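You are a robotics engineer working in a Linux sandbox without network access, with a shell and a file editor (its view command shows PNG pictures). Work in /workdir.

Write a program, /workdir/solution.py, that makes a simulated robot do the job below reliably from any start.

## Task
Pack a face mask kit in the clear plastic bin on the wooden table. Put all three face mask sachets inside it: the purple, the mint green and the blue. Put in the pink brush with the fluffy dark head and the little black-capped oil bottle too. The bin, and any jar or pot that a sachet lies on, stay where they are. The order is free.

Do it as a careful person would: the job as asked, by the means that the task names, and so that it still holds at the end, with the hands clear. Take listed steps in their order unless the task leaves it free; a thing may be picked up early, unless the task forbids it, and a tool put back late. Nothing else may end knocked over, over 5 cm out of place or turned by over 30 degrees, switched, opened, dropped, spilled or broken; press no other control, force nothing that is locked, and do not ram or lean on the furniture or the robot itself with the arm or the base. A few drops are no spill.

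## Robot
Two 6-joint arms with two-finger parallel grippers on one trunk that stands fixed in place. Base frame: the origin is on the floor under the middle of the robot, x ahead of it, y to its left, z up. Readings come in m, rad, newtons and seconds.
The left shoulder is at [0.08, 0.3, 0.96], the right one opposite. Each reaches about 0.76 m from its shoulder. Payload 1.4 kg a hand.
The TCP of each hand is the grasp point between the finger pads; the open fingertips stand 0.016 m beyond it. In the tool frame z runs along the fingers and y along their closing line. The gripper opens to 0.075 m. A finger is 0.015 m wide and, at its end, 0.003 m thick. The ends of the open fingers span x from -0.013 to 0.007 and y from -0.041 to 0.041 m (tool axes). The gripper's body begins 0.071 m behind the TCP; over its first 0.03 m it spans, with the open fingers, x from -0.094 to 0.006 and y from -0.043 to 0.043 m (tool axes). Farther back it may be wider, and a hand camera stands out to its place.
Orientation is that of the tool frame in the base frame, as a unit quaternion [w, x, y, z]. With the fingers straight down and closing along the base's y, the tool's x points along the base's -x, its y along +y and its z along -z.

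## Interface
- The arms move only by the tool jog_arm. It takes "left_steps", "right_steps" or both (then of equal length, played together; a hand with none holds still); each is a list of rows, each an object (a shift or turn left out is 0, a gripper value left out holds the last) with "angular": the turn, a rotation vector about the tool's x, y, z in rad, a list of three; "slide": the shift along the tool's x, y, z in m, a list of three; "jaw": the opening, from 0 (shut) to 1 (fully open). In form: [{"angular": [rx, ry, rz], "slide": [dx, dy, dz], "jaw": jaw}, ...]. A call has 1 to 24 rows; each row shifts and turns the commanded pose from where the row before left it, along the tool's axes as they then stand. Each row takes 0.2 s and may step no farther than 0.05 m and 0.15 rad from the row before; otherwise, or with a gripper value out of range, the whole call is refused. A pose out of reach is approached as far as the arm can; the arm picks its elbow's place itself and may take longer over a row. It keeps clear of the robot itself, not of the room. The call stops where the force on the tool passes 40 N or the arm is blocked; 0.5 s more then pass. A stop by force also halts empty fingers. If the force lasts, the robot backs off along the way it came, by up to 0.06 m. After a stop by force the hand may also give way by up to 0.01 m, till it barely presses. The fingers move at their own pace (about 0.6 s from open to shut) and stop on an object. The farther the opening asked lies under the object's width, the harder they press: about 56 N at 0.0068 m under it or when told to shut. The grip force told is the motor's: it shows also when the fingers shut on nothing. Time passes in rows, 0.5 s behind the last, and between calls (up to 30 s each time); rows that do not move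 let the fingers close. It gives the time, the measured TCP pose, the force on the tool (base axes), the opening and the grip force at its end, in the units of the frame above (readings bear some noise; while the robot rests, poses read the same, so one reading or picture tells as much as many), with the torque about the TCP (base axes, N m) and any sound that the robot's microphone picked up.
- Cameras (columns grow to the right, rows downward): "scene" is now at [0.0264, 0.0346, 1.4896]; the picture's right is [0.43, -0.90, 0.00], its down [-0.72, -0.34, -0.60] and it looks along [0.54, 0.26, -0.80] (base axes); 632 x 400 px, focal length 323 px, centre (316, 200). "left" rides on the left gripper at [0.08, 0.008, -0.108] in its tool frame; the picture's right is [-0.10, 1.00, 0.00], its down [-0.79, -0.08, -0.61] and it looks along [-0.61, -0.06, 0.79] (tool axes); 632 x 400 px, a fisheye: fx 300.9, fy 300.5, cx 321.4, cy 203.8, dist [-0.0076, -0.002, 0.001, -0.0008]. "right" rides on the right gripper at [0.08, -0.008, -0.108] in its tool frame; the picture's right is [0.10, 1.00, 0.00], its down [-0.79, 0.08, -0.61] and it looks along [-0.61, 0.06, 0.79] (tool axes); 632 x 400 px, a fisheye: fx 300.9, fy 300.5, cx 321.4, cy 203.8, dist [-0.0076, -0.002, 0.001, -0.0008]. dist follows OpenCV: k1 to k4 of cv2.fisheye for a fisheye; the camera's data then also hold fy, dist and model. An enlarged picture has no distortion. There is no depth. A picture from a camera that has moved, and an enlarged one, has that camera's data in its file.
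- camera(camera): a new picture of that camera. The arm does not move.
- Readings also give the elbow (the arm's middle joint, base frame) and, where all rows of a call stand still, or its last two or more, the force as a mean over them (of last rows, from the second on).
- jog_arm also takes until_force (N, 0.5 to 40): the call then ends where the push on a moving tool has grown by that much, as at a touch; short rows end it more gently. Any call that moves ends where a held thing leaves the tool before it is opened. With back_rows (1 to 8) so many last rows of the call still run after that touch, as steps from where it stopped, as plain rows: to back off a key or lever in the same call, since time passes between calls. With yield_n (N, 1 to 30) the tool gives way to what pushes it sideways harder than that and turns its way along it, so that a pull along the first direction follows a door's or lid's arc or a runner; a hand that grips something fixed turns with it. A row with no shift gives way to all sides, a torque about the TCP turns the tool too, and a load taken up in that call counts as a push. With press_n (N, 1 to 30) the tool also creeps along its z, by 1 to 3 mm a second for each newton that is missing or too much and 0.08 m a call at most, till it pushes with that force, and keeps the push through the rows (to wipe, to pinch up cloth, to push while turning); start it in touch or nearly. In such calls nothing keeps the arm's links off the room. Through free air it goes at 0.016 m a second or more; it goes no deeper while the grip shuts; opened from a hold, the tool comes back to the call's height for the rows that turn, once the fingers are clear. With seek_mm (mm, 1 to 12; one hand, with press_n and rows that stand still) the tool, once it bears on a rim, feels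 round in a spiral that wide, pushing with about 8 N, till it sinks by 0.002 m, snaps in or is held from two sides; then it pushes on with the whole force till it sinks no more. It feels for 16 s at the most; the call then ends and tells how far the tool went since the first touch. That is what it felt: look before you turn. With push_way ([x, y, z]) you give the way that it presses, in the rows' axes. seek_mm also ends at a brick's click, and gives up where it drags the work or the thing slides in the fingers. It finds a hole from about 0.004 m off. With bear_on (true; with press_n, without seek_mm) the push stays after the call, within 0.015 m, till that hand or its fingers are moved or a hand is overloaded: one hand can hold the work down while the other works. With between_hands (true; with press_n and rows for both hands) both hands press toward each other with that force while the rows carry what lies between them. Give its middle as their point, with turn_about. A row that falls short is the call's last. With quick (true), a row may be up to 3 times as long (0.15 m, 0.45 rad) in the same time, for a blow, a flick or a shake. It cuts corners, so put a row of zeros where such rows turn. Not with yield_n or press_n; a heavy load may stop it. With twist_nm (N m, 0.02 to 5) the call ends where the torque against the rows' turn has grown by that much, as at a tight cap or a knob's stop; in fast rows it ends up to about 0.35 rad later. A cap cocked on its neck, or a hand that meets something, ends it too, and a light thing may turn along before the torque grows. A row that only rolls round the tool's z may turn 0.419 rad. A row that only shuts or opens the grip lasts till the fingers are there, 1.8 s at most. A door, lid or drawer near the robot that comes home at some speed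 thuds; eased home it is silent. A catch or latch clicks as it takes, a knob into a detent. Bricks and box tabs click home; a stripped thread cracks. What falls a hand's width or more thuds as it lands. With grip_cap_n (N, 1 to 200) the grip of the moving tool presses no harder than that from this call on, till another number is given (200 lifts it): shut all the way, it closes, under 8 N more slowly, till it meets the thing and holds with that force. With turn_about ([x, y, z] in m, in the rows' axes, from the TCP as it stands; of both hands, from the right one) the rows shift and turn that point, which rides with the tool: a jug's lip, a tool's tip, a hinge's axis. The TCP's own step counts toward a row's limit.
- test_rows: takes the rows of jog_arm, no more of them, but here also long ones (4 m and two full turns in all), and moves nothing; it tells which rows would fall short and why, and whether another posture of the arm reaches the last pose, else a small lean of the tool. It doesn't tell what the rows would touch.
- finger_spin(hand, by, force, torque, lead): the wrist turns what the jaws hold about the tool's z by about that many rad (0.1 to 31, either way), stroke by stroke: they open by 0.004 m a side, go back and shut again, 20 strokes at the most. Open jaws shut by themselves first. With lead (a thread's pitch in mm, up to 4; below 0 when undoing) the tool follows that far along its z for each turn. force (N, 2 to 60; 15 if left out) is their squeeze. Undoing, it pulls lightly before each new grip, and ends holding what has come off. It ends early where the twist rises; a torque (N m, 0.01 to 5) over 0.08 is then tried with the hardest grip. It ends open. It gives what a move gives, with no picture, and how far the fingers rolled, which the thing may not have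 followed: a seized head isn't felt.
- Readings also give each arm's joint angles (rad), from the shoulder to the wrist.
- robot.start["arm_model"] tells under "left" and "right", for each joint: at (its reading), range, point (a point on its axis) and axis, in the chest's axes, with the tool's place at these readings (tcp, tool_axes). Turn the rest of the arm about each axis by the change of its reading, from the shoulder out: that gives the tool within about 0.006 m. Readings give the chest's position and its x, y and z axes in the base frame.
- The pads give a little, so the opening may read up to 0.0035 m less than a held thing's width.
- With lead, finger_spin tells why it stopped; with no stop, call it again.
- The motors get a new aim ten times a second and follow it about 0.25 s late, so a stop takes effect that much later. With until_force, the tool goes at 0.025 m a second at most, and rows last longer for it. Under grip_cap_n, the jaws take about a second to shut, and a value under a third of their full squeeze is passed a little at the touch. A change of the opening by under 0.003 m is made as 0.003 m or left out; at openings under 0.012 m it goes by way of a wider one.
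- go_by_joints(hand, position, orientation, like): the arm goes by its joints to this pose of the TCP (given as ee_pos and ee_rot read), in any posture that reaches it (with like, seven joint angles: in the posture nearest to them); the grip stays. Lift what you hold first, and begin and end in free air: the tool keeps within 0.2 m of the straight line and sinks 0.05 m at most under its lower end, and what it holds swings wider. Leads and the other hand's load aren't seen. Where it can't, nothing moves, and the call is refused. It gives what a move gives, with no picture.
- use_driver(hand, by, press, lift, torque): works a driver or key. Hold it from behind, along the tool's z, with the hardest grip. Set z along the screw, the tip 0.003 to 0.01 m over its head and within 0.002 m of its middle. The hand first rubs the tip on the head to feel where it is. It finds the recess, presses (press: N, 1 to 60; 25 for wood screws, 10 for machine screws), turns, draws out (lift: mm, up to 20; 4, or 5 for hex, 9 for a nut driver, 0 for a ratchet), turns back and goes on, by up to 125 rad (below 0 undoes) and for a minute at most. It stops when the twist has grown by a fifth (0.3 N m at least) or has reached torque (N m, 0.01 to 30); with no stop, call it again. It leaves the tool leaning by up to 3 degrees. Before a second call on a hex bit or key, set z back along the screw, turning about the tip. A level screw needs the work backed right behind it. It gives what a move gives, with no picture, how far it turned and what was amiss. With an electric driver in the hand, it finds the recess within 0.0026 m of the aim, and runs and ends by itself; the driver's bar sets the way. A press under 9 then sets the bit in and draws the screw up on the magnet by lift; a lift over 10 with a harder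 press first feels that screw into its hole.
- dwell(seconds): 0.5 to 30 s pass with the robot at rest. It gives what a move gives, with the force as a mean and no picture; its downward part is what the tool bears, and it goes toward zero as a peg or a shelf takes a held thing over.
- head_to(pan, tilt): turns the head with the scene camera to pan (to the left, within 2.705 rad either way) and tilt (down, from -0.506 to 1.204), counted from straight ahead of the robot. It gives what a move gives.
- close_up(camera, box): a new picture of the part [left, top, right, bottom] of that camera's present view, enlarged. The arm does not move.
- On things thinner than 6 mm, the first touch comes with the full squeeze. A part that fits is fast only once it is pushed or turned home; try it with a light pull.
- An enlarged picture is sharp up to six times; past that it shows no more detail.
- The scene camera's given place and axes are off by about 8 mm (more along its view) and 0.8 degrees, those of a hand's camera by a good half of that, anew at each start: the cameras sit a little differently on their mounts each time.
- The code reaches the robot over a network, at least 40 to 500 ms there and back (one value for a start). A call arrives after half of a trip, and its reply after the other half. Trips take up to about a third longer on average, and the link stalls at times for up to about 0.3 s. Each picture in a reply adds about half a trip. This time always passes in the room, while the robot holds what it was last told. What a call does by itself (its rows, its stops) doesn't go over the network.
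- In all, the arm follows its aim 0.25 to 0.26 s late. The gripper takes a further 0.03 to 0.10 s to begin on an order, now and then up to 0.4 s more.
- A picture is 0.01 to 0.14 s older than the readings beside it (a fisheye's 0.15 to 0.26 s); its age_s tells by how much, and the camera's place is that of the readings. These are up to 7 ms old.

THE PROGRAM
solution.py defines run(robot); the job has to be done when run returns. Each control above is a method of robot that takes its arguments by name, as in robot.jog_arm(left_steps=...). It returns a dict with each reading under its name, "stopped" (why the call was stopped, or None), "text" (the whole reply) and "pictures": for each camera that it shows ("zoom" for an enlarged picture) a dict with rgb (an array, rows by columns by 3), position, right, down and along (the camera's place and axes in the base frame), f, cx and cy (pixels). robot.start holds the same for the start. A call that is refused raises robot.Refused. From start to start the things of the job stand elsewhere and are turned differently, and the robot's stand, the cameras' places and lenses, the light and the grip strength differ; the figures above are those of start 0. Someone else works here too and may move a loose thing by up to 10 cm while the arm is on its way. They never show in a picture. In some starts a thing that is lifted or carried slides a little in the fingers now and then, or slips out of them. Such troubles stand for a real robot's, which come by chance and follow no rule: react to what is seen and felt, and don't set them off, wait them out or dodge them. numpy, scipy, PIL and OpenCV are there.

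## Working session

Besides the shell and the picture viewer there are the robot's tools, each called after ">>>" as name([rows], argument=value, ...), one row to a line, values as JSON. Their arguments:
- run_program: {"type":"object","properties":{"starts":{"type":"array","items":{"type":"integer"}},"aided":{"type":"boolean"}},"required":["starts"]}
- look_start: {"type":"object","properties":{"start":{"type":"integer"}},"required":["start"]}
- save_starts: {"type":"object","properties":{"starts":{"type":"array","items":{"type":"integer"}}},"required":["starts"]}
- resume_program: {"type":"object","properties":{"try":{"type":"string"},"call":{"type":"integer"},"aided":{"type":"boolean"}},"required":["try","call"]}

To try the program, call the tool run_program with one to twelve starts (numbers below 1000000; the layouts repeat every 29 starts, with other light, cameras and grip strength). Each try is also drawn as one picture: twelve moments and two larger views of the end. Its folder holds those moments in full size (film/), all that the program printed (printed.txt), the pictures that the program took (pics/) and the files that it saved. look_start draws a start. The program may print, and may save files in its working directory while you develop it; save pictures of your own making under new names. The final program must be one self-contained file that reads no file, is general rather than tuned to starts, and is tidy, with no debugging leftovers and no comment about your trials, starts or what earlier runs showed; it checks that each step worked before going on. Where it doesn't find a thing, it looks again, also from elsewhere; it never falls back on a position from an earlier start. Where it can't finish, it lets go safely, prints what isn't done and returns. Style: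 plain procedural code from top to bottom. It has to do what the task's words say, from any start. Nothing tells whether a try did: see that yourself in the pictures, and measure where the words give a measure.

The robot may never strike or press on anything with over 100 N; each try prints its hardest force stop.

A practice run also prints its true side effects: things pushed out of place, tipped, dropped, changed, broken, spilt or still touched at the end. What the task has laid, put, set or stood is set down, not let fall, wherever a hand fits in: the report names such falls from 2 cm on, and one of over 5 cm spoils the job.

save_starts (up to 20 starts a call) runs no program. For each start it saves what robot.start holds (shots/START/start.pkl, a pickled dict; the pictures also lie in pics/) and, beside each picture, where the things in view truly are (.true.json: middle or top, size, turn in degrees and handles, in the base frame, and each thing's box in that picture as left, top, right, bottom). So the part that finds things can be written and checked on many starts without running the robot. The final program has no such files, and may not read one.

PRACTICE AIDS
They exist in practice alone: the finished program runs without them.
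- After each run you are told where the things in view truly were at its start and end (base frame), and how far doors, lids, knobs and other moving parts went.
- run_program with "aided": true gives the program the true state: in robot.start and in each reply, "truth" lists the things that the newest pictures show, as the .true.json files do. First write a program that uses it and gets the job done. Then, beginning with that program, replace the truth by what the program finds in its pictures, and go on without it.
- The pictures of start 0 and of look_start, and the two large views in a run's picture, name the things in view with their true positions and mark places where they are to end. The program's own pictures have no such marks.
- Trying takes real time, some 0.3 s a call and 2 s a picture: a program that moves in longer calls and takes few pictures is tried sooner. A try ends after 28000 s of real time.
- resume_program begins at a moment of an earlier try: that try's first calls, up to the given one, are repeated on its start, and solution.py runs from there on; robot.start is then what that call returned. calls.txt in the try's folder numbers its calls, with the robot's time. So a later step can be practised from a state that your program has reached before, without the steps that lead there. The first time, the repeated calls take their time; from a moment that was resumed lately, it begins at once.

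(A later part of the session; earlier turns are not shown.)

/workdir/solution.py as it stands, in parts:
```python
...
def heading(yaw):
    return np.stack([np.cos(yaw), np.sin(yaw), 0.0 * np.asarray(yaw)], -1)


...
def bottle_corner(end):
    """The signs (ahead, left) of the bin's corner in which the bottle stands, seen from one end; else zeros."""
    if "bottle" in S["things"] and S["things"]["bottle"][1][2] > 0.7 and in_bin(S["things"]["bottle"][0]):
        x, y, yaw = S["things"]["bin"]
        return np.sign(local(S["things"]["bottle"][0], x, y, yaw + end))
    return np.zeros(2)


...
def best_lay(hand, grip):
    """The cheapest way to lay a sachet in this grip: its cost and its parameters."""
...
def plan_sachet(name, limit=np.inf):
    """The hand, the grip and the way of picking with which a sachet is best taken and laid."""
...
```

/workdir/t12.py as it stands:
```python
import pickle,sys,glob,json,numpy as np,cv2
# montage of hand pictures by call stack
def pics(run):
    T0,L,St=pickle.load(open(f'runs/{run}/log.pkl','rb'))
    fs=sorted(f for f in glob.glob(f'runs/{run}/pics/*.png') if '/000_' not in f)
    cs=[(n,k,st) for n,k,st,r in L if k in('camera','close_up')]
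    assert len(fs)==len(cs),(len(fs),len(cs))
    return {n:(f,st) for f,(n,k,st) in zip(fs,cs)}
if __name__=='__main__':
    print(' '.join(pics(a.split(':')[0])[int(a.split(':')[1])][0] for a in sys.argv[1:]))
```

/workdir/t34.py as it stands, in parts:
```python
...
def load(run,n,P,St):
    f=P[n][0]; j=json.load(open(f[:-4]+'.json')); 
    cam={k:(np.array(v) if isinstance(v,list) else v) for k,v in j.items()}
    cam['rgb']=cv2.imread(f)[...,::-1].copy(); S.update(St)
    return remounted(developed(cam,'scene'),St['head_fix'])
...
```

>>> run_program(starts=[9369,9370,9371,9373,9375,9377,9379,9381,9382,9383,9384,9385])

```text
start 9369: the program ran to its end; ended at 398 s after 205 calls; force stops 0; side effects: none; picture: runs/037_start9369/film.png
truly, at the start (base frame, m): face mask sachet middle [0.56, -0.234, 0.855], turned -90.0 degrees; clear organiser bin middle [0.395, -0.036, 0.837], turned -94.0 degrees; face mask sachet middle [0.66, 0.176, 0.897], turned -90.0 degrees; face mask sachet middle [0.48, 0.226, 0.855], turned -90.0 degrees; makeup brush middle [0.358, 0.131, 0.816], turned -178.0 degrees; oil dropper bottle middle [0.37, -0.204, 0.84], turned -90.0 degrees; lid middle [0.37, -0.204, 0.874], turned -90.0 degrees; lid middle [0.48, 0.226, 0.848], turned -90.0 degrees; face cream jar middle [0.48, 0.226, 0.825], turned -90.0 degrees; lid middle [0.56, -0.234, 0.848], turned -90.0 degrees; clay mask jar middle [0.56, -0.234, 0.825], turned -90.0 degrees; cotton bud pot middle [0.66, 0.176, 0.847], turned -90.0 degrees
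truly, at the end (base frame, m): face mask sachet middle [0.406, -0.037, 0.816]; clear organiser bin middle [0.395, -0.036, 0.837], turned -94.0 degrees; face mask sachet middle [0.405, -0.038, 0.812]; face mask sachet middle [0.405, -0.036, 0.806]; makeup brush middle [0.406, -0.029, 0.83], turned 140.0 degrees; oil dropper bottle middle [0.311, -0.075, 0.844], turned -64.0 degrees; lid middle [0.561, -0.234, 0.848], turned -90.0 degrees; clay mask jar middle [0.561, -0.234, 0.825], turned -90.0 degrees; lid middle [0.307, -0.074, 0.879], turned -64.0 degrees
The kit is packed.

start 9370: the program ran to its end; ended at 407 s after 208 calls; force stops 0; side effects: none; picture: runs/037_start9370/film.png
truly, at the start (base frame, m): face mask sachet middle [0.66, -0.049, 0.855], turned -90.0 degrees; clear organiser bin middle [0.541, 0.164, 0.837], turned -160.0 degrees; face mask sachet middle [0.76, 0.361, 0.897], turned -90.0 degrees; face mask sachet middle [0.58, 0.411, 0.855], turned -90.0 degrees; makeup brush middle [0.464, 0.383, 0.816], turned 124.0 degrees; oil dropper bottle middle [0.47, -0.019, 0.84], turned -90.0 degrees; lid middle [0.58, 0.411, 0.848], turned -90.0 degrees; face cream jar middle [0.58, 0.411, 0.825], turned -90.0 degrees; lid middle [0.47, -0.019, 0.874], turned -90.0 degrees; cotton bud pot middle [0.76, 0.361, 0.847], turned -90.0 degrees; clay mask jar middle [0.66, -0.049, 0.825], turned -90.0 degrees
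truly, at the end (base frame, m): face mask sachet middle [0.545, 0.154, 0.816]; clear organiser bin middle [0.541, 0.164, 0.837], turned -160.0 degrees; face mask sachet middle [0.545, 0.154, 0.812]; face mask sachet middle [0.545, 0.155, 0.806]; makeup brush middle [0.543, 0.165, 0.836], turned -97.0 degrees; oil dropper bottle middle [0.474, 0.226, 0.844], turned -129.0 degrees; dial middle [0.05, -0.72, 0.868], turned to 0.0 degrees (shut 0.0, open 355.0)
truly, parts that move: dial turns from 0 (shut) to 355 (open) degrees: 0 at the start, 0 to 0 on the way, 0 at the end
The kit is packed.

start 9371: the program ran to its end; ended at 462 s after 214 calls; force stops 0; side effects: none; picture: runs/037_start9371/film.png
truly, at the start (base frame, m): face mask sachet middle [0.562, -0.18, 0.855], turned -90.0 degrees; clear organiser bin middle [0.538, 0.021, 0.837], turned 167.0 degrees; face mask sachet middle [0.662, 0.23, 0.897], turned -90.0 degrees; face mask sachet middle [0.482, 0.28, 0.855], turned -90.0 degrees; makeup brush middle [0.389, 0.259, 0.816], turned 77.0 degrees; oil dropper bottle middle [0.372, -0.15, 0.84], turned -90.0 degrees; lid middle [0.482, 0.28, 0.848], turned -90.0 degrees; face cream jar middle [0.482, 0.28, 0.825], turned -90.0 degrees; lid middle [0.372, -0.15, 0.874], turned -90.0 degrees; lid middle [0.562, -0.18, 0.848], turned -90.0 degrees; clay mask jar middle [0.562, -0.18, 0.825], turned -90.0 degrees; cotton bud pot middle [0.662, 0.23, 0.848], turned -90.0 degrees
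truly, at the end (base frame, m): face mask sachet middle [0.54, 0.031, 0.816]; clear organiser bin middle [0.538, 0.021, 0.837], turned 167.0 degrees; face mask sachet middle [0.54, 0.032, 0.811]; face mask sachet middle [0.537, 0.013, 0.805]; makeup brush middle [0.537, 0.044, 0.821], turned -142.0 degrees; oil dropper bottle middle [0.562, -0.068, 0.847], turned -29.0 degrees; lid middle [0.559, -0.18, 0.848], turned -91.0 degrees; clay mask jar middle [0.559, -0.18, 0.825], turned -91.0 degrees
truly, parts that move: dial turns from 0 (shut) to 355 (open) degrees: 0 at the start, 0 to 0 on the way, 0 at the end
The kit is packed.

start 9373: the program ran to its end; ended at 386 s after 210 calls; force stops 0; side effects: none; picture: runs/037_start9373/film.png
truly, at the start (base frame, m): face mask sachet middle [0.61, -0.148, 0.855], turned -90.0 degrees; clear organiser bin middle [0.461, 0.042, 0.837], turned -69.0 degrees; face mask sachet middle [0.71, 0.262, 0.897], turned -90.0 degrees; face mask sachet middle [0.53, 0.312, 0.855], turned -90.0 degrees; makeup brush middle [0.401, 0.329, 0.816], turned 72.0 degrees; oil dropper bottle middle [0.42, -0.118, 0.84], turned -90.0 degrees; lid middle [0.53, 0.312, 0.848], turned -90.0 degrees; face cream jar middle [0.53, 0.312, 0.825], turned -90.0 degrees; lid middle [0.42, -0.118, 0.874], turned -90.0 degrees; lid middle [0.61, -0.148, 0.848], turned -90.0 degrees; clay mask jar middle [0.61, -0.148, 0.825], turned -90.0 degrees; cotton bud pot middle [0.71, 0.262, 0.847], turned -90.0 degrees
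truly, at the end (base frame, m): face mask sachet middle [0.472, 0.046, 0.816]; clear organiser bin middle [0.461, 0.042, 0.837], turned -69.0 degrees; face mask sachet middle [0.471, 0.047, 0.812]; face mask sachet middle [0.467, 0.047, 0.806]; makeup brush middle [0.487, 0.041, 0.826], turned -125.0 degrees; oil dropper bottle middle [0.371, 0.051, 0.845], turned -65.0 degrees
truly, parts that move: dial turns from 0 (shut) to 355 (open) degrees: 0 at the start, 0 to 0 on the way, 0 at the end
The kit is packed.

start 9375: the program ran to its end; ended at 425 s after 224 calls; force stops 0; side effects: none; picture: runs/037_start9375/film.png
truly, at the start (base frame, m): face mask sachet middle [0.61, -0.01, 0.855], turned -90.0 degrees; clear organiser bin middle [0.572, 0.168, 0.837], turned 82.0 degrees; face mask sachet middle [0.71, 0.4, 0.897], turned -90.0 degrees; face mask sachet middle [0.53, 0.45, 0.855], turned -90.0 degrees; makeup brush middle [0.388, 0.387, 0.816], turned 160.0 degrees; oil dropper bottle middle [0.42, 0.02, 0.84], turned -90.0 degrees; face cream jar middle [0.53, 0.45, 0.825], turned -90.0 degrees; lid middle [0.42, 0.02, 0.874], turned -90.0 degrees; cotton bud pot middle [0.71, 0.4, 0.847], turned -90.0 degrees; clay mask jar middle [0.61, -0.01, 0.825], turned -90.0 degrees
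truly, at the end (base frame, m): face mask sachet middle [0.583, 0.166, 0.816]; clear organiser bin middle [0.572, 0.168, 0.837], turned 82.0 degrees; face mask sachet middle [0.583, 0.166, 0.812]; face mask sachet middle [0.582, 0.166, 0.806]; makeup brush middle [0.581, 0.162, 0.829], turned -147.0 degrees; oil dropper bottle middle [0.497, 0.222, 0.844], turned -113.0 degrees; lid middle [0.527, 0.45, 0.848], turned -91.0 degrees
truly, parts that move: dial turns from 0 (shut) to 355 (open) degrees: 0 at the start, 0 to 0 on the way, 0 at the end
The kit is packed.

start 9377: the program ran to its end; ended at 408 s after 211 calls; force stops 0; side effects: none; picture: runs/037_start9377/film.png
truly, at the start (base frame, m): face mask sachet middle [0.619, -0.18, 0.855], turned -90.0 degrees; clear organiser bin middle [0.481, 0.03, 0.837], turned 118.0 degrees; face mask sachet middle [0.719, 0.23, 0.897], turned -90.0 degrees; face mask sachet middle [0.539, 0.28, 0.855], turned -90.0 degrees; makeup brush middle [0.445, 0.348, 0.816], turned 102.0 degrees; oil dropper bottle middle [0.429, -0.15, 0.84], turned -90.0 degrees; lid middle [0.539, 0.28, 0.848], turned -90.0 degrees; lid middle [0.429, -0.15, 0.874], turned -90.0 degrees; face cream jar middle [0.539, 0.28, 0.825], turned -90.0 degrees; lid middle [0.619, -0.18, 0.848], turned -90.0 degrees; clay mask jar middle [0.619, -0.18, 0.825], turned -90.0 degrees; cotton bud pot middle [0.719, 0.23, 0.848], turned -90.0 degrees
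truly, at the end (base frame, m): face mask sachet middle [0.491, 0.035, 0.815]; clear organiser bin middle [0.481, 0.03, 0.837], turned 118.0 degrees; face mask sachet middle [0.491, 0.035, 0.811]; face mask sachet middle [0.489, 0.034, 0.806]; makeup brush middle [0.51, 0.032, 0.827], turned -119.0 degrees; oil dropper bottle middle [0.39, 0.029, 0.845], turned -91.0 degrees; lid middle [0.614, -0.18, 0.848], turned -91.0 degrees; clay mask jar middle [0.614, -0.18, 0.825], turned -91.0 degrees
truly, parts that move: dial turns from 0 (shut) to 355 (open) degrees: 0 at the start, 0 to 0 on the way, 0 at the end
The kit is packed.

start 9379: the program ran to its end; ended at 420 s after 205 calls; force stops 0; side effects: face mask sachet was let fall 3 cm into its place; picture: runs/037_start9379/film.png
truly, at the start (base frame, m): face mask sachet middle [0.555, -0.23, 0.855], turned -90.0 degrees; clear organiser bin middle [0.503, 0.049, 0.837], turned 0.0 degrees; face mask sachet middle [0.655, 0.18, 0.897], turned -90.0 degrees; face mask sachet middle [0.475, 0.23, 0.855], turned -90.0 degrees; makeup brush middle [0.403, 0.32, 0.816], turned -5.0 degrees; oil dropper bottle middle [0.365, -0.2, 0.84], turned -90.0 degrees; lid middle [0.365, -0.2, 0.874], turned -90.0 degrees; lid middle [0.475, 0.23, 0.848], turned -90.0 degrees; face cream jar middle [0.475, 0.23, 0.825], turned -90.0 degrees; lid middle [0.555, -0.23, 0.848], turned -90.0 degrees; clay mask jar middle [0.555, -0.23, 0.825], turned -90.0 degrees; cotton bud pot middle [0.655, 0.18, 0.848], turned -90.0 degrees
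truly, at the end (base frame, m): face mask sachet middle [0.503, 0.06, 0.816]; clear organiser bin middle [0.503, 0.049, 0.837], turned 0.0 degrees; face mask sachet middle [0.503, 0.059, 0.812]; face mask sachet middle [0.503, 0.041, 0.806]; makeup brush middle [0.498, 0.049, 0.836], turned 61.0 degrees; oil dropper bottle middle [0.547, -0.033, 0.847], turned -13.0 degrees; lid middle [0.556, -0.23, 0.848], turned -90.0 degrees; clay mask jar middle [0.556, -0.23, 0.825], turned -90.0 degrees
The kit is packed.

start 9381: the program ran to its end; ended at 405 s after 212 calls; force stops 0; side effects: none; picture: runs/037_start9381/film.png
truly, at the start (base frame, m): face mask sachet middle [0.61, -0.016, 0.855], turned -90.0 degrees; clear organiser bin middle [0.61, 0.202, 0.837], turned 172.0 degrees; face mask sachet middle [0.71, 0.394, 0.897], turned -90.0 degrees; face mask sachet middle [0.53, 0.444, 0.855], turned -90.0 degrees; makeup brush middle [0.36, 0.553, 0.816], turned -82.0 degrees; oil dropper bottle middle [0.42, 0.014, 0.84], turned -90.0 degrees; lid middle [0.53, 0.444, 0.848], turned -90.0 degrees; face cream jar middle [0.53, 0.444, 0.825], turned -90.0 degrees; lid middle [0.42, 0.014, 0.874], turned -90.0 degrees; cotton bud pot middle [0.71, 0.394, 0.847], turned -90.0 degrees; clay mask jar middle [0.61, -0.016, 0.825], turned -90.0 degrees
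truly, at the end (base frame, m): face mask sachet middle [0.611, 0.213, 0.816]; clear organiser bin middle [0.61, 0.202, 0.837], turned 172.0 degrees; face mask sachet middle [0.612, 0.213, 0.812]; face mask sachet middle [0.609, 0.192, 0.806]; makeup brush middle [0.616, 0.209, 0.833], turned -120.0 degrees; oil dropper bottle middle [0.642, 0.115, 0.847], turned -80.0 degrees
The kit is packed.

start 9382: the program ran to its end; ended at 408 s after 208 calls; force stops 0; side effects: face mask sachet was let fall 2 cm into its place; picture: runs/037_start9382/film.png
truly, at the start (base frame, m): face mask sachet middle [0.61, -0.054, 0.855], turned -90.0 degrees; clear organiser bin middle [0.529, 0.195, 0.837], turned 171.0 degrees; face mask sachet middle [0.71, 0.356, 0.897], turned -90.0 degrees; face mask sachet middle [0.53, 0.406, 0.855], turned -90.0 degrees; makeup brush middle [0.45, 0.526, 0.816], turned -2.0 degrees; oil dropper bottle middle [0.42, -0.024, 0.84], turned -90.0 degrees; face cream jar middle [0.53, 0.406, 0.825], turned -90.0 degrees; lid middle [0.42, -0.024, 0.874], turned -90.0 degrees; cotton bud pot middle [0.71, 0.356, 0.847], turned -90.0 degrees; clay mask jar middle [0.61, -0.054, 0.825], turned -90.0 degrees
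truly, at the end (base frame, m): face mask sachet middle [0.528, 0.184, 0.816]; clear organiser bin middle [0.529, 0.195, 0.837], turned 171.0 degrees; face mask sachet middle [0.527, 0.184, 0.812]; face mask sachet middle [0.53, 0.204, 0.806]; makeup brush middle [0.533, 0.17, 0.825], turned 44.0 degrees; oil dropper bottle middle [0.5, 0.282, 0.847], turned -153.0 degrees
The kit is packed.

start 9383: the program ran to its end; ended at 438 s after 204 calls; force stops 0; side effects: none; picture: runs/037_start9383/film.png
truly, at the start (base frame, m): face mask sachet middle [0.61, -0.102, 0.855], turned -90.0 degrees; clear organiser bin middle [0.389, 0.075, 0.837], turned -178.0 degrees; face mask sachet middle [0.71, 0.308, 0.897], turned -90.0 degrees; face mask sachet middle [0.53, 0.358, 0.855], turned -90.0 degrees; makeup brush middle [0.363, 0.333, 0.816], turned -82.0 degrees; oil dropper bottle middle [0.42, -0.072, 0.84], turned -90.0 degrees; lid middle [0.53, 0.358, 0.848], turned -90.0 degrees; face cream jar middle [0.53, 0.358, 0.825], turned -90.0 degrees; lid middle [0.42, -0.072, 0.874], turned -90.0 degrees; lid middle [0.61, -0.102, 0.848], turned -90.0 degrees; clay mask jar middle [0.61, -0.102, 0.825], turned -90.0 degrees; cotton bud pot middle [0.71, 0.308, 0.847], turned -90.0 degrees
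truly, at the end (base frame, m): face mask sachet middle [0.389, 0.086, 0.816]; clear organiser bin middle [0.389, 0.075, 0.837], turned -178.0 degrees; face mask sachet middle [0.389, 0.086, 0.812]; face mask sachet middle [0.389, 0.066, 0.806]; makeup brush middle [0.39, 0.076, 0.836], turned 123.0 degrees; oil dropper bottle middle [0.354, -0.008, 0.847], turned -90.0 degrees
The kit is packed.

start 9384: the program ran to its end; ended at 424 s after 206 calls; force stops 0; side effects: none; picture: runs/037_start9384/film.png
truly, at the start (base frame, m): face mask sachet middle [0.56, -0.15, 0.855], turned -90.0 degrees; clear organiser bin middle [0.361, 0.084, 0.837], turned -85.0 degrees; face mask sachet middle [0.66, 0.26, 0.897], turned -90.0 degrees; face mask sachet middle [0.48, 0.31, 0.855], turned -90.0 degrees; makeup brush middle [0.384, 0.318, 0.816], turned -98.0 degrees; oil dropper bottle middle [0.37, -0.12, 0.84], turned -90.0 degrees; lid middle [0.48, 0.31, 0.848], turned -90.0 degrees; face cream jar middle [0.48, 0.31, 0.825], turned -90.0 degrees; lid middle [0.37, -0.12, 0.874], turned -90.0 degrees; lid middle [0.56, -0.15, 0.848], turned -90.0 degrees; clay mask jar middle [0.56, -0.15, 0.825], turned -90.0 degrees; cotton bud pot middle [0.66, 0.26, 0.847], turned -90.0 degrees
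truly, at the end (base frame, m): face mask sachet middle [0.372, 0.085, 0.816]; clear organiser bin middle [0.361, 0.084, 0.837], turned -85.0 degrees; face mask sachet middle [0.372, 0.085, 0.812]; face mask sachet middle [0.369, 0.086, 0.806]; makeup brush middle [0.385, 0.092, 0.824], turned 147.0 degrees; oil dropper bottle middle [0.284, 0.033, 0.844], turned -71.0 degrees; lid middle [0.558, -0.15, 0.848], turned -89.0 degrees; clay mask jar middle [0.558, -0.15, 0.825], turned -89.0 degrees
The kit is packed.

start 9385: the program ran to its end; ended at 384 s after 196 calls; force stops 0; side effects: none; picture: runs/037_start9385/film.png
truly, at the start (base frame, m): face mask sachet middle [0.61, -0.082, 0.855], turned -90.0 degrees; clear organiser bin middle [0.491, 0.136, 0.837], turned 148.0 degrees; face mask sachet middle [0.71, 0.328, 0.897], turned -90.0 degrees; face mask sachet middle [0.53, 0.378, 0.855], turned -90.0 degrees; makeup brush middle [0.447, 0.418, 0.816], turned 88.0 degrees; oil dropper bottle middle [0.42, -0.052, 0.84], turned -90.0 degrees; lid middle [0.53, 0.378, 0.848], turned -90.0 degrees; face cream jar middle [0.53, 0.378, 0.825], turned -90.0 degrees; lid middle [0.42, -0.052, 0.874], turned -90.0 degrees; lid middle [0.61, -0.082, 0.848], turned -90.0 degrees; clay mask jar middle [0.61, -0.082, 0.825], turned -90.0 degrees; cotton bud pot middle [0.71, 0.328, 0.847], turned -90.0 degrees
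truly, at the end (base frame, m): face mask sachet middle [0.497, 0.145, 0.817]; clear organiser bin middle [0.491, 0.136, 0.837], turned 148.0 degrees; face mask sachet middle [0.497, 0.145, 0.813]; face mask sachet middle [0.496, 0.144, 0.806]; makeup brush middle [0.501, 0.142, 0.831], turned -83.0 degrees; oil dropper bottle middle [0.414, 0.088, 0.845], turned -61.0 degrees
truly, parts that move: dial turns from 0 (shut) to 355 (open) degrees: 0 at the start, 0 to 0 on the way, 0 at the end
The kit is packed.
```

```bash
cd /workdir && ls runs/037_start9379 runs/037_start9379/film && ls runs/037_start9379/pics | tail -6 && cat fin.py
```

```text
runs/037_start9379:
calls.txt
film
film.png
pics
printed.txt
solution.py

runs/037_start9379/film:
00_0s.png
01_18s.png
02_36s.png
03_59s.png
04_80s.png
05_109s.png
06_132s.png
07_175s.png
08_235s.png
09_294s.png
10_346s.png
11_420s.png
237_zoom.json
237_zoom.png
238_zoom.json
238_zoom.png
239_zoom.json
239_zoom.png
import sys,glob,os,cv2,numpy as np
from t12 import pics
ims=[]
for r in sorted(glob.glob(f'runs/{sys.argv[1]}_start*')):
    run=os.path.basename(r); P=pics(run)
    n=max(k for k in P if 'measure_bin' in P[k][1] and 'zoom' in P[k][0])
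    im=cv2.imread(P[n][0]); im=np.clip(im*min(2.5,190/np.percentile(im,95)),0,255).astype(np.uint8)
    im=cv2.resize(im,(632,400))[:,116:516].copy(); cv2.putText(im,f'{run[9:]} L{int(run[9:])%29}',(4,16),0,0.55,(0,255,255),2); ims.append(im)
while len(ims)%4: ims.append(ims[0]*0)
cv2.imwrite('m.png',np.vstack([np.hstack(ims[i:i+4]) for i in range(0,len(ims),4)]))
```

View /workdir/runs/037_start9379/film.png

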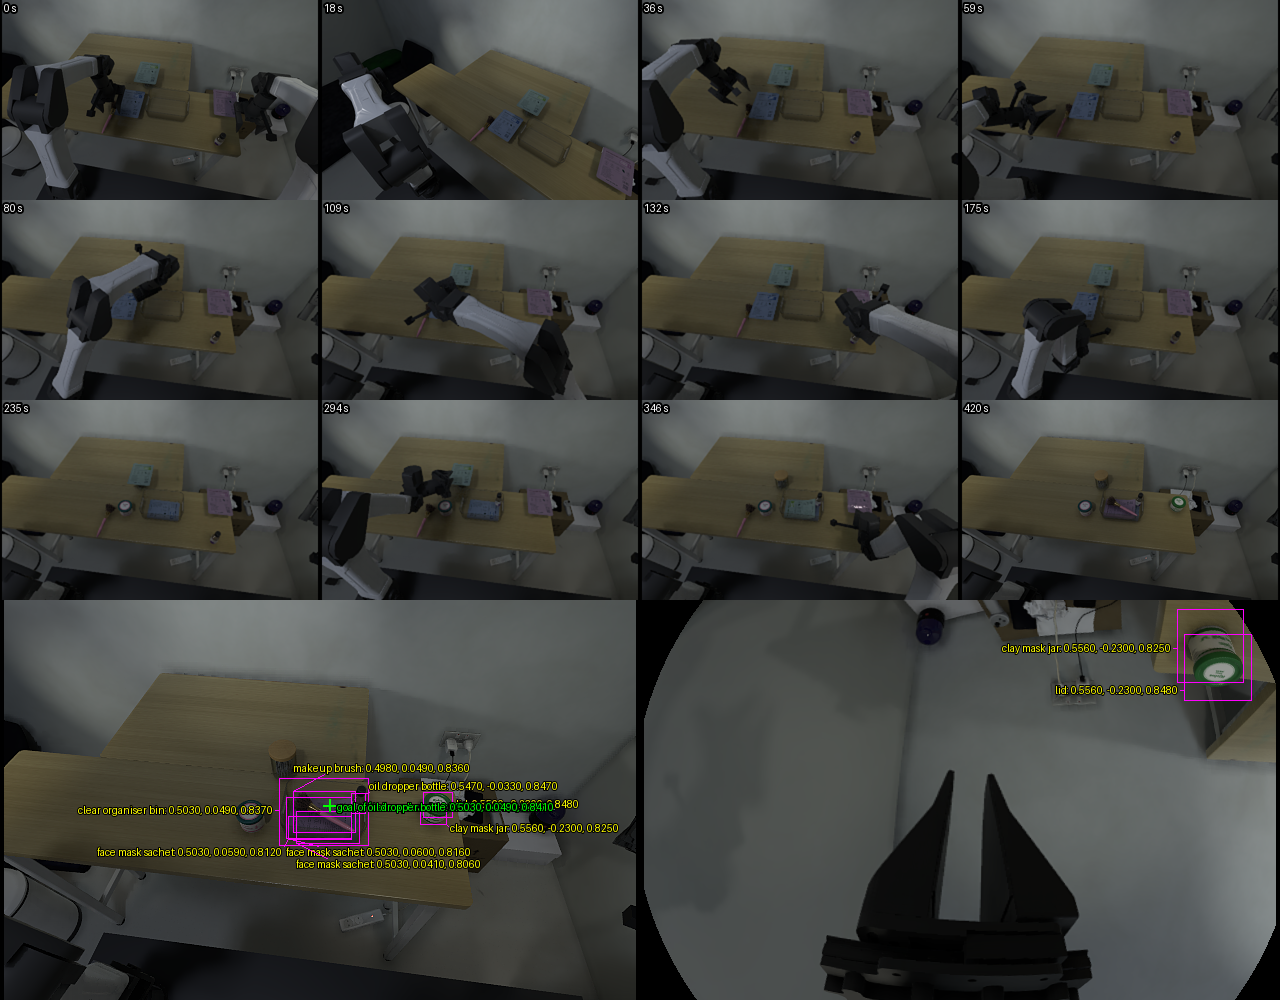

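```bash
cd /workdir && cat > fin2.py <<'E'
import sys,glob,os,json,re,cv2,numpy as np
ims=[]
for r in sorted(glob.glob(f'runs/{sys.argv[1]}_start*')):
    zs=sorted(glob.glob(r+'/pics/*_zoom.png'))[-4:]
    fs=[json.load(open(z[:-3]+'json')) for z in zs]
    # last 'wide' zoom is followed by the bin close-up
    f=[j.get('f') or j.get('focal') or j.get('fx') for j in fs]
    i=max(k for k in range(len(f)) if f[k]==min(f) or f[k]<1.2*min(f))
    im=cv2.imread(zs[min(i+1,len(zs)-1)]); im=np.clip(im*min(2.5,190/np.percentile(im,95)),0,255).astype(np.uint8)
    im=cv2.resize(im,(632,400))[:,116:516].copy(); cv2.putText(im,os.path.basename(r)[9:],(4,16),0,0.55,(0,255,255),2); ims.append(im)
while len(ims)%4: ims.append(ims[0]*0)
cv2.imwrite('m.png',np.vstack([np.hstack(ims[i:i+4]) for i in range(0,len(ims),4)]))
E
python3 fin2.py 037; cat runs/037_start9379/pics/239_zoom.json | head -c 400; echo; sed -n 100,205p runs/037_start9379/calls.txt | cut -c1-110 | head -110
```

```text
{"position": [0.0334, 0.0104, 1.4895], "right": [0.1302, -0.9915, 0.0], "down": [-0.7944, -0.1043, -0.5984], "along": [0.5933, 0.0779, -0.8012], "f": 1410.9, "cx": 114.1, "cy": 219.8, "age_s": 0.036}
100 235.4 s jog_arm
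101 238.1 s jog_arm
102 239.3 s dwell
103 239.5 s camera
104 241.6 s jog_arm
105 242.5 s jog_arm
106 244.8 s jog_arm
107 247.3 s jog_arm
108 250.4 s jog_arm
109 253.8 s jog_arm
110 254.7 s jog_arm
111 255.6 s jog_arm
112 256.5 s jog_arm
113 256.7 s close_up
114 259.3 s jog_arm
115 260.6 s jog_arm
116 261.5 s jog_arm
117 262.4 s jog_arm
118 263.2 s jog_arm
119 264.1 s jog_arm
120 265.0 s jog_arm
121 265.9 s jog_arm
122 266.8 s jog_arm
123 267.6 s jog_arm
124 268.5 s jog_arm
125 269.7 s jog_arm
126 272.9 s jog_arm
127 277.0 s jog_arm
128 277.2 s close_up
129 277.5 s close_up
130 278.6 s close_up
131 286.1 s jog_arm
132 291.6 s jog_arm
133 292.8 s jog_arm
134 294.0 s dwell
135 294.2 s camera
136 296.6 s jog_arm
137 298.7 s jog_arm
138 302.1 s jog_arm
139 305.4 s jog_arm
140 309.0 s jog_arm
141 309.9 s jog_arm
142 310.0 s close_up
143 312.3 s jog_arm
144 314.8 s jog_arm
145 317.9 s jog_arm
146 319.0 s jog_arm
147 321.3 s jog_arm
148 326.4 s jog_arm
149 326.5 s close_up
150 326.8 s close_up
151 327.9 s close_up
152 332.8 s jog_arm
153 336.4 s jog_arm
154 337.5 s dwell
155 337.7 s camera
156 340.2 s jog_arm
157 342.7 s jog_arm
158 346.5 s jog_arm
159 349.8 s jog_arm
160 353.7 s jog_arm
161 354.6 s jog_arm
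162 355.4 s jog_arm
163 355.6 s close_up
164 357.9 s jog_arm
165 360.1 s jog_arm
166 363.4 s jog_arm
167 364.8 s jog_arm
168 366.9 s jog_arm
169 370.6 s jog_arm
170 370.8 s close_up
171 371.1 s close_up
172 372.3 s close_up
173 373.8 s jog_arm
174 377.7 s jog_arm
175 378.9 s dwell
176 379.1 s camera
177 381.8 s jog_arm
178 382.7 s jog_arm
179 384.0 s jog_arm
180 386.5 s jog_arm
181 389.4 s jog_arm
182 392.9 s jog_arm
183 393.9 s jog_arm
184 394.1 s close_up
185 396.5 s jog_arm
186 397.4 s jog_arm
187 398.3 s jog_arm
188 399.2 s jog_arm
189 400.5 s jog_arm
190 401.3 s jog_arm
191 402.2 s jog_arm
192 403.1 s jog_arm
193 404.0 s jog_arm
194 404.9 s jog_arm
195 405.8 s jog_arm
196 406.6 s jog_arm
197 407.5 s jog_arm
198 408.4 s jog_arm
199 409.3 s jog_arm
200 410.4 s jog_arm
201 413.6 s jog_arm
202 418.6 s jog_arm
203 418.7 s close_up
204 419.0 s close_up
205 420.3 s close_up
```

View /workdir/m.png

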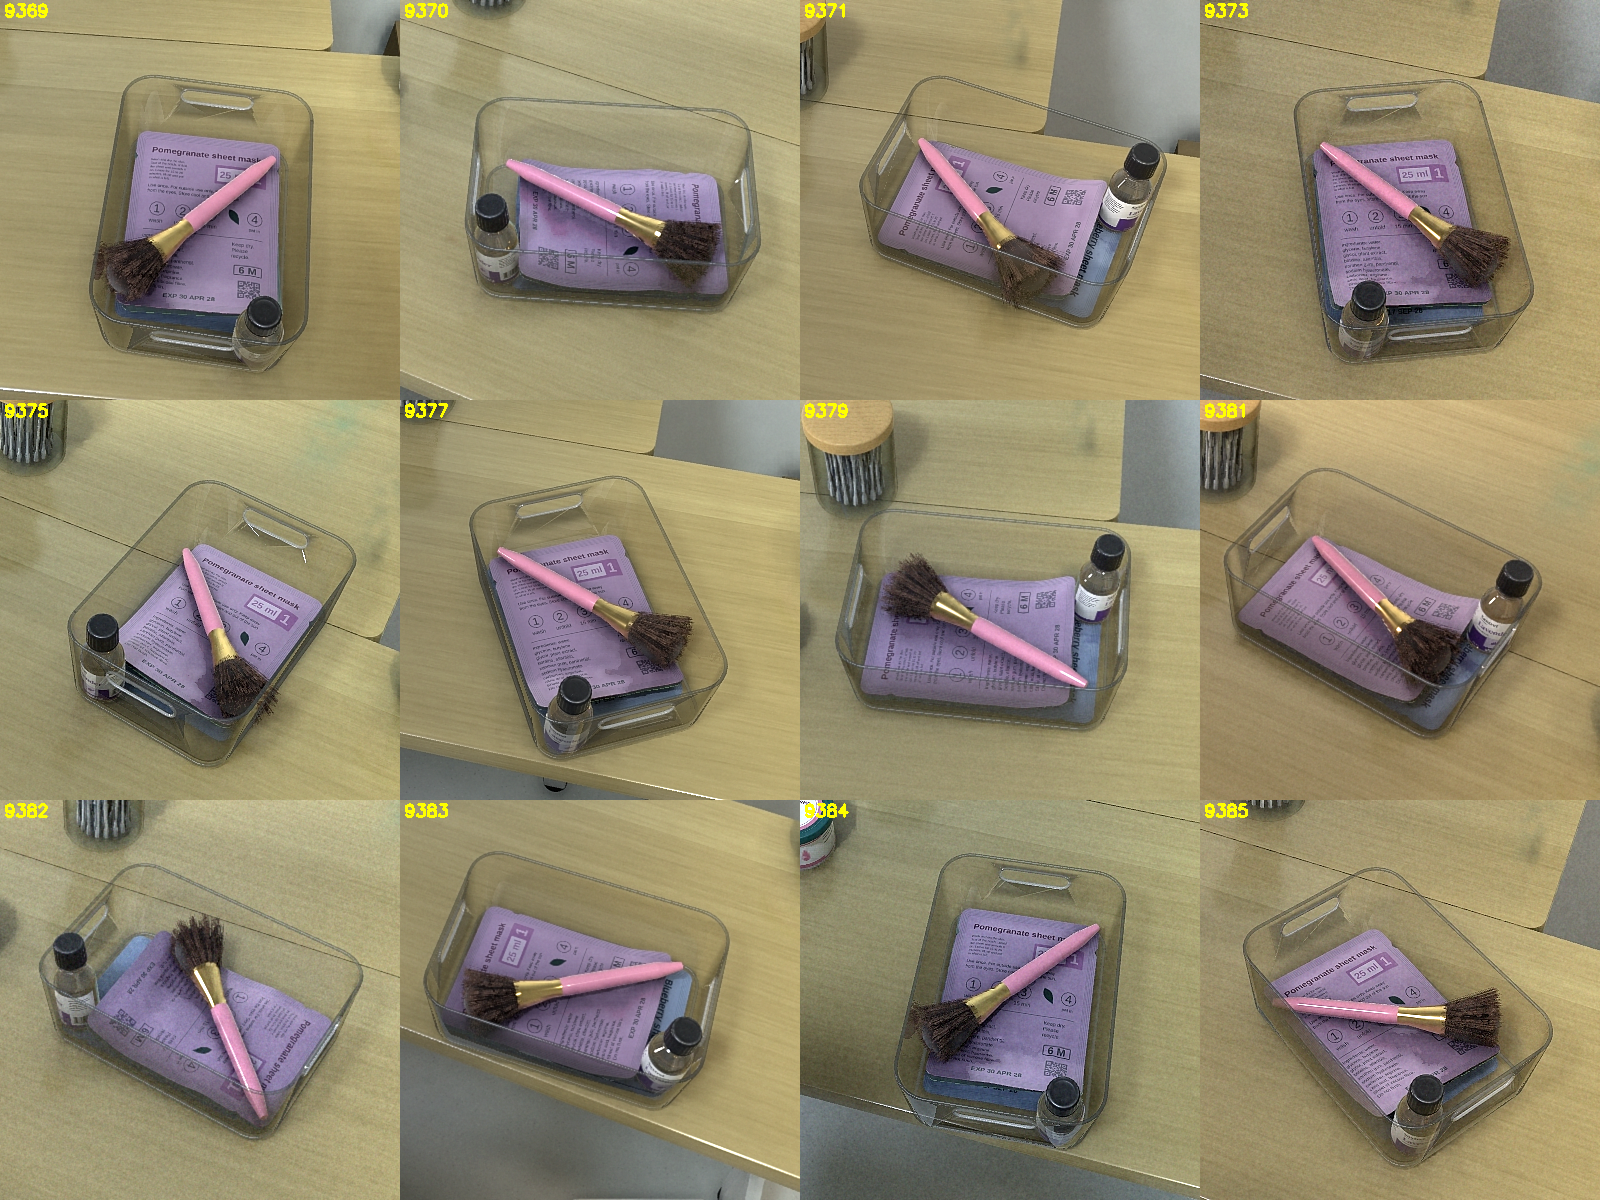

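```bash
cd /workdir && cat > t60.py <<'E'
import sys,importlib.util,numpy as np
from multiprocessing import Pool
sp=importlib.util.spec_from_file_location('sol','solution.py'); M=importlib.util.module_from_spec(sp); sp.loader.exec_module(M)
S=M.S
np.set_printoptions(precision=3,suppress=True,linewidth=200)
# start: purple xy, bin xy yaw, bottle end xy, brush xy yaw
D={9369:((0.56,-0.234),(0.395,-0.036,-94),(0.311,-0.075),(0.358,0.131,-178)),
9370:((0.66,-0.049),(0.541,0.164,-160),(0.474,0.226),(0.464,0.383,124)),
9371:((0.562,-0.18),(0.538,0.021,167),(0.562,-0.068),(0.389,0.259,77)),
9373:((0.61,-0.148),(0.461,0.042,-69),(0.371,0.051),(0.401,0.329,72)),
9375:((0.61,-0.01),(0.572,0.168,82),(0.497,0.222),(0.388,0.387,160)),
9377:((0.619,-0.18),(0.481,0.03,118),(0.39,0.029),(0.445,0.348,102)),
9379:((0.555,-0.23),(0.503,0.049,0),(0.547,-0.033),(0.403,0.32,-5)),
9381:((0.61,-0.016),(0.61,0.202,172),(0.642,0.115),(0.36,0.553,-82)),
9382:((0.61,-0.054),(0.529,0.195,171),(0.5,0.282),(0.45,0.526,-2)),
9383:((0.61,-0.102),(0.389,0.075,-178),(0.354,-0.008),(0.363,0.333,-82)),
9384:((0.56,-0.15),(0.361,0.084,-85),(0.284,0.033),(0.384,0.318,-98)),
9385:((0.61,-0.082),(0.491,0.136,148),(0.414,0.088),(0.447,0.418,88))}
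def setup(k):
    p,b,bo,br=D[k]; p=np.array(p)
    S.clear(); S.update(things={},packed=set(),arm_fix={h:np.zeros(15) for h in M.SIDE})
    T=S['things']
    for n,d,z in (('purple',(0,0),0.856),('mint',(0.1,0.41),0.898),('blue',(-0.08,0.46),0.856)):
        T[n]=np.r_[p+d,0,z]; T[n+' support']=np.r_[p+d,z-0.003]
    T['bin']=np.array([b[0],b[1],np.radians(b[2]+90)])
    T['bottle']=(np.r_[p+[-0.19,0.03],0.8415],M.UP)
    T['brush']=(np.r_[br[:2],0.81],M.heading(np.radians(br[2]))+0.065*M.UP)
    return T,bo
def one(k):
    T,bo=setup(k); out=[]
    for n in ('blue','mint','purple'):
        c,h,g,pk=M.plan_sachet(n); T.pop(n); cl,w=M.best_lay(h,g)
        out.append(f'{n} {h[0]} c{c:.1f} sk{np.degrees(g[0]):.0f} off{g[2]*1e3:.0f} fl{w[1]} p{np.degrees(w[3]):.0f}/{np.degrees(w[4]):.0f} h{w[5]*1e3:.0f} b{M.bottle_corner(w[0])[0]:.0f}')
        S['packed'].add(n)
        if n=='blue': T['bottle']=(np.r_[bo,0.845],M.UP); S['packed'].add('bottle')
    return k,' | '.join(out)
if __name__=='__main__':
    for x in Pool(2).map(one,D): print(*x)
E
timeout 550 python3 t60.py; grep -l "let fall" runs/*/report* 2>/dev/null | head; ls runs | sed 's/_.*//' | uniq -c | tail -12
```

```text
9369 blue r c0.7 sk15 off0 fl1 p55/77 h44 b0 | mint l c0.6 sk0 off0 fl1 p55/77 h56 b-1 | purple r c0.2 sk0 off0 fl1 p55/77 h44 b-1
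9370 blue l c1.0 sk15 off0 fl1 p55/77 h44 b0 | mint l c0.5 sk0 off0 fl1 p55/66 h56 b-1 | purple l c0.3 sk0 off-15 fl1 p55/77 h44 b-1
9371 blue l c2.0 sk30 off-15 fl1 p55/77 h44 b0 | mint l c1.2 sk-30 off30 fl1 p55/77 h44 b-1 | purple r c0.7 sk-15 off0 fl1 p55/66 h56 b-1
9373 blue l c1.2 sk0 off0 fl1 p55/77 h44 b0 | mint l c0.1 sk0 off0 fl1 p55/77 h44 b-1 | purple r c0.5 sk0 off-15 fl1 p55/77 h44 b-1
9375 blue l c0.9 sk15 off15 fl1 p55/77 h44 b0 | mint l c0.4 sk0 off0 fl1 p35/77 h44 b-1 | purple l c0.4 sk0 off0 fl1 p35/77 h44 b-1
9377 blue l c1.1 sk-15 off0 fl1 p55/77 h44 b0 | mint l c0.2 sk-15 off0 fl1 p55/77 h44 b-1 | purple r c0.6 sk0 off0 fl1 p35/77 h44 b-1
9379 blue l c2.0 sk15 off-15 fl1 p55/77 h44 b0 | mint l c1.1 sk-30 off15 fl1 p55/77 h44 b-1 | purple r c0.6 sk-15 off0 fl1 p55/77 h44 b-1
9381 blue l c1.5 sk30 off0 fl1 p55/77 h44 b0 | mint l c0.6 sk-30 off0 fl1 p55/77 h44 b-1 | purple l c0.6 sk-30 off0 fl1 p55/66 h44 b-1
9382 blue l c0.8 sk-15 off0 fl1 p55/77 h44 b0 | mint l c0.2 sk15 off0 fl1 p55/77 h44 b-1 | purple l c1.0 sk15 off15 fl1 p55/66 h44 b-1
9383 blue l c1.0 sk0 off0 fl1 p55/77 h44 b0 | mint l c0.9 sk-30 off-15 fl1 p55/77 h44 b-1 | purple r c0.5 sk0 off0 fl1 p55/77 h44 b-1
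9384 blue l c2.3 sk-30 off15 fl1 p55/77 h44 b0 | mint l c0.7 sk0 off15 fl1 p55/77 h56 b-1 | purple r c0.1 sk0 off0 fl1 p55/77 h44 b-1
9385 blue l c0.9 sk-15 off0 fl1 p55/77 h44 b0 | mint l c0.8 sk-15 off15 fl1 p55/77 h56 b-1 | purple r c0.9 sk15 off0 fl1 p35/66 h56 b-1
      4 026
     12 027
      1 028
     12 029
      1 030
      1 031
      1 032
     12 033
      2 034
      1 035
      1 036
     12 037
```

```bash
cd /workdir && cp solution.py dev/solution_v37.py && rm -rf dev/src_v37 && cp -r src dev/src_v37 && cat dev/wrap.py exp.sh && sed -n 66,100p runs/037_start9379/calls.txt | tr '\n' ';'; echo; sed -n 66,180p runs/037_start9382/calls.txt | tr '\n' ';'
```

```text
# ---- development only: log calls and truth
import pickle as _pickle, time as _time, traceback as _tb
_LOG=[]
VARIANTS=[]
_out=open('log.txt','w')
def note(*a):
    _out.write(' '.join((np.array2string(v,precision=4,suppress_small=True,max_line_width=400) if isinstance(v,np.ndarray) else f'{v:.4g}' if isinstance(v,float) else str(v)) for v in a)+'\n'); _out.flush()
class _Spy:
    def __init__(s,r): s._r=r; s.start=r.start; s.Refused=r.Refused; s.n=0; s.last={}
    def __getattr__(s,k):
        f=getattr(s._r,k)
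        def g(**kw):
            r=f(**kw); s.n+=1
            st=[fr.name for fr in _tb.extract_stack()[:-1]]; st=st[st.index('run')+1:] if 'run' in st else st
            _LOG.append((s.n,k,'>'.join(st[-5:]),{a:b for a,b in r.items() if a not in('pictures','text')}))
            ex=[l for l in r['text'].split('\n') if not l.startswith(('left_','right_','clock','chest','head','left joints','right joints','taken')) and 'times; it has' not in l]
            if ex or r['stopped']: note(f'#{s.n}',k,'>'.join(st[-4:]),r.get('clock'),r['stopped'],ex)
            return r
        return g
def _trace(name,show=lambda a,r:r):
    f=globals().get(name)
    if f is None: return
    def g(*a,**k):
        r=f(*a,**k); note(f'#{S["robot"].n}',name,[v for v in a if isinstance(v,str)],np.array2string(np.array(r),precision=4,suppress_small=True) if isinstance(r,(float,np.ndarray)) else _fmt(show(a,r))); return r
    globals()[name]=g
def _fmt(v):
    if isinstance(v,np.ndarray) and v.ndim>1: v=v.ravel()
    if isinstance(v,(tuple,list)): return '('+', '.join(map(_fmt,v))+')'
    if isinstance(v,dict): return '{'+', '.join(f'{k}:{_fmt(x)}' for k,x in v.items() if k not in('points',))+'}'
    if isinstance(v,np.ndarray): return np.array2string(v,precision=4,suppress_small=True,max_line_width=400) if v.size<20 else '[..]'
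    return f'{v:.4g}' if isinstance(v,float) else str(v)
_trace('fit_arm',lambda a,r:(r,))
_trace('fit_sachet',lambda a,r:r[:2])
for _n in ('search_bin','see_on_table','see_in_bin','best_lay_','plan_sachet','plan_solid','floor_change','still_there','survey','make_way','overhang','held_pose','see_loose_sachet'): _trace(_n)
_trace('take_solid'); _trace('take_sachet')
def _finit(s,*a):
    Exception.__init__(s,*a); note(f'#{S["robot"].n} FAILED',*a,'in','>'.join([f.name for f in _tb.extract_stack()[:-1]][-4:]))
Failed.__init__=_finit
_run=run
def run(robot):
    spy=_Spy(robot); t=_time.process_time()
    if VARIANTS:
        v=VARIANTS[int(abs(robot.start["pictures"]["scene"]["position"][2])*1e4)%len(VARIANTS)]; old=dict(KIT); KIT.clear(); KIT.update({k:old[k] for k in v}); print('order',v)
    try: _run(spy)
    except Exception: note(_tb.format_exc()); raise
    finally:
        note('cpu',_time.process_time()-t,'fix',_fmt(S.get('arm_fix')),_fmt(S.get('head_fix')))
        _pickle.dump((robot.start.get('truth'),_LOG,{k:v for k,v in S.items() if k in('arm_fix','head_fix','things','cast','packed')}),open('log.pkl','wb'))

#!/bin/bash
# usage: exp.sh run_for_state experiment.py
cd /workdir; cat src/*.py > solution.py
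python3 - "$1" >> solution.py <<'P'
import pickle,sys,numpy as np
St=pickle.load(open(f'runs/{sys.argv[1]}/log.pkl','rb'))[2]
np.set_printoptions(precision=8,floatmode='maxprec')
print('\nfrom numpy import array, float32\n_ST=',repr({k:St[k] for k in('arm_fix','head_fix','cast')}))
print('''
def restore(robot,things):
    S.clear()
    S.update(robot=robot, reading=robot.start, things=things, packed=set(), taken={}, meant={}, doubted={}, views={h: [] for h in SIDE}, middle=np.array([0.51,0.18,TABLE]), head=None, **_ST)
    S["reading"]=robot.dwell(seconds=0.5)
def report(hand,label=''):
    p,A=tool(hand)
    note(label,'tcp',p,'z',A[:,2],'x',A[:,0],'gap',gap_of(hand))
    for t in S["reading"].get('truth',[]):
        if ('sachet' in t['name'] or 'bin' in t['name']) and np.linalg.norm(np.array(t['centre'])-p)<0.14:
            note('     ',t['name'][-6:],t['centre'],t.get('corners',(t.get('yaw'),t.get('tilt'))),t.get('top_z'))
''')
P
cat "$2" dev/wrap.py >> solution.py; python3 -m py_compile solution.py
66 127.2 s camera;67 132.3 s jog_arm;68 133.5 s dwell;69 133.7 s camera;70 138.0 s jog_arm;71 139.2 s dwell;72 139.4 s camera;73 144.3 s jog_arm;74 145.5 s dwell;75 145.7 s camera;76 153.7 s jog_arm;77 153.8 s close_up;78 154.2 s close_up;79 164.8 s jog_arm;80 168.8 s jog_arm;81 170.0 s dwell;82 170.2 s camera;83 172.5 s jog_arm;84 174.8 s jog_arm;85 175.7 s jog_arm;86 179.0 s jog_arm;87 182.1 s jog_arm;88 185.9 s jog_arm;89 186.8 s jog_arm;90 187.0 s close_up;91 189.2 s jog_arm;92 191.5 s jog_arm;93 194.8 s jog_arm;94 195.7 s jog_arm;95 196.8 s jog_arm;96 199.1 s jog_arm;97 203.8 s jog_arm;98 203.9 s close_up;99 204.2 s close_up;100 235.4 s jog_arm;
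66 124.4 s dwell;67 124.6 s camera;68 128.3 s jog_arm;69 129.5 s dwell;70 129.6 s camera;71 132.4 s jog_arm;72 133.6 s dwell;73 133.7 s camera;74 141.2 s jog_arm;75 141.4 s close_up;76 141.6 s close_up;77 146.9 s jog_arm;78 152.4 s jog_arm;79 153.6 s dwell;80 153.7 s camera;81 156.0 s jog_arm;82 158.3 s jog_arm;83 159.2 s jog_arm;84 162.4 s jog_arm;85 165.7 s jog_arm;86 169.3 s jog_arm;87 170.2 s jog_arm;88 170.3 s close_up;89 172.5 s jog_arm;90 174.8 s jog_arm;91 177.8 s jog_arm;92 178.7 s jog_arm;93 179.6 s jog_arm;94 180.4 s jog_arm;95 181.3 s jog_arm;96 183.6 s jog_arm;97 188.0 s jog_arm;98 188.2 s close_up;99 188.4 s close_up;100 219.7 s jog_arm;101 224.8 s jog_arm;102 226.0 s dwell;103 226.1 s camera;104 228.2 s jog_arm;105 229.1 s jog_arm;106 231.4 s jog_arm;107 234.2 s jog_arm;108 237.1 s jog_arm;109 240.7 s jog_arm;110 241.7 s jog_arm;111 242.0 s close_up;112 244.3 s jog_arm;113 245.6 s jog_arm;114 246.4 s jog_arm;115 247.3 s jog_arm;116 248.2 s jog_arm;117 249.1 s jog_arm;118 249.9 s jog_arm;119 250.8 s jog_arm;120 251.6 s jog_arm;121 252.5 s jog_arm;122 253.6 s jog_arm;123 256.8 s jog_arm;124 262.2 s jog_arm;125 262.4 s close_up;126 262.6 s close_up;127 264.0 s close_up;128 267.1 s jog_arm;129 270.9 s jog_arm;130 272.1 s dwell;131 272.2 s camera;132 274.7 s jog_arm;133 276.7 s jog_arm;134 277.6 s jog_arm;135 281.4 s jog_arm;136 284.6 s jog_arm;137 288.2 s jog_arm;138 289.1 s jog_arm;139 290.0 s jog_arm;140 290.1 s close_up;141 292.3 s jog_arm;142 294.6 s jog_arm;143 297.6 s jog_arm;144 298.5 s jog_arm;145 299.3 s jog_arm;146 300.2 s jog_arm;147 301.2 s jog_arm;148 303.5 s jog_arm;149 307.6 s jog_arm;150 307.7 s close_up;151 308.0 s close_up;152 309.2 s close_up;153 319.9 s jog_arm;154 325.4 s jog_arm;155 326.2 s jog_arm;156 327.4 s dwell;157 327.5 s camera;158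 329.9 s jog_arm;159 332.1 s jog_arm;160 333.1 s jog_arm;161 336.9 s jog_arm;162 340.1 s jog_arm;163 344.0 s jog_arm;164 344.9 s jog_arm;165 345.0 s close_up;166 347.2 s jog_arm;167 349.5 s jog_arm;168 352.6 s jog_arm;169 353.5 s jog_arm;170 354.5 s jog_arm;171 356.8 s jog_arm;172 361.1 s jog_arm;173 361.2 s close_up;174 361.5 s close_up;175 362.3 s close_up;176 363.8 s jog_arm;177 367.2 s jog_arm;178 368.4 s dwell;179 368.5 s camera;180 371.2 s jog_arm;
```

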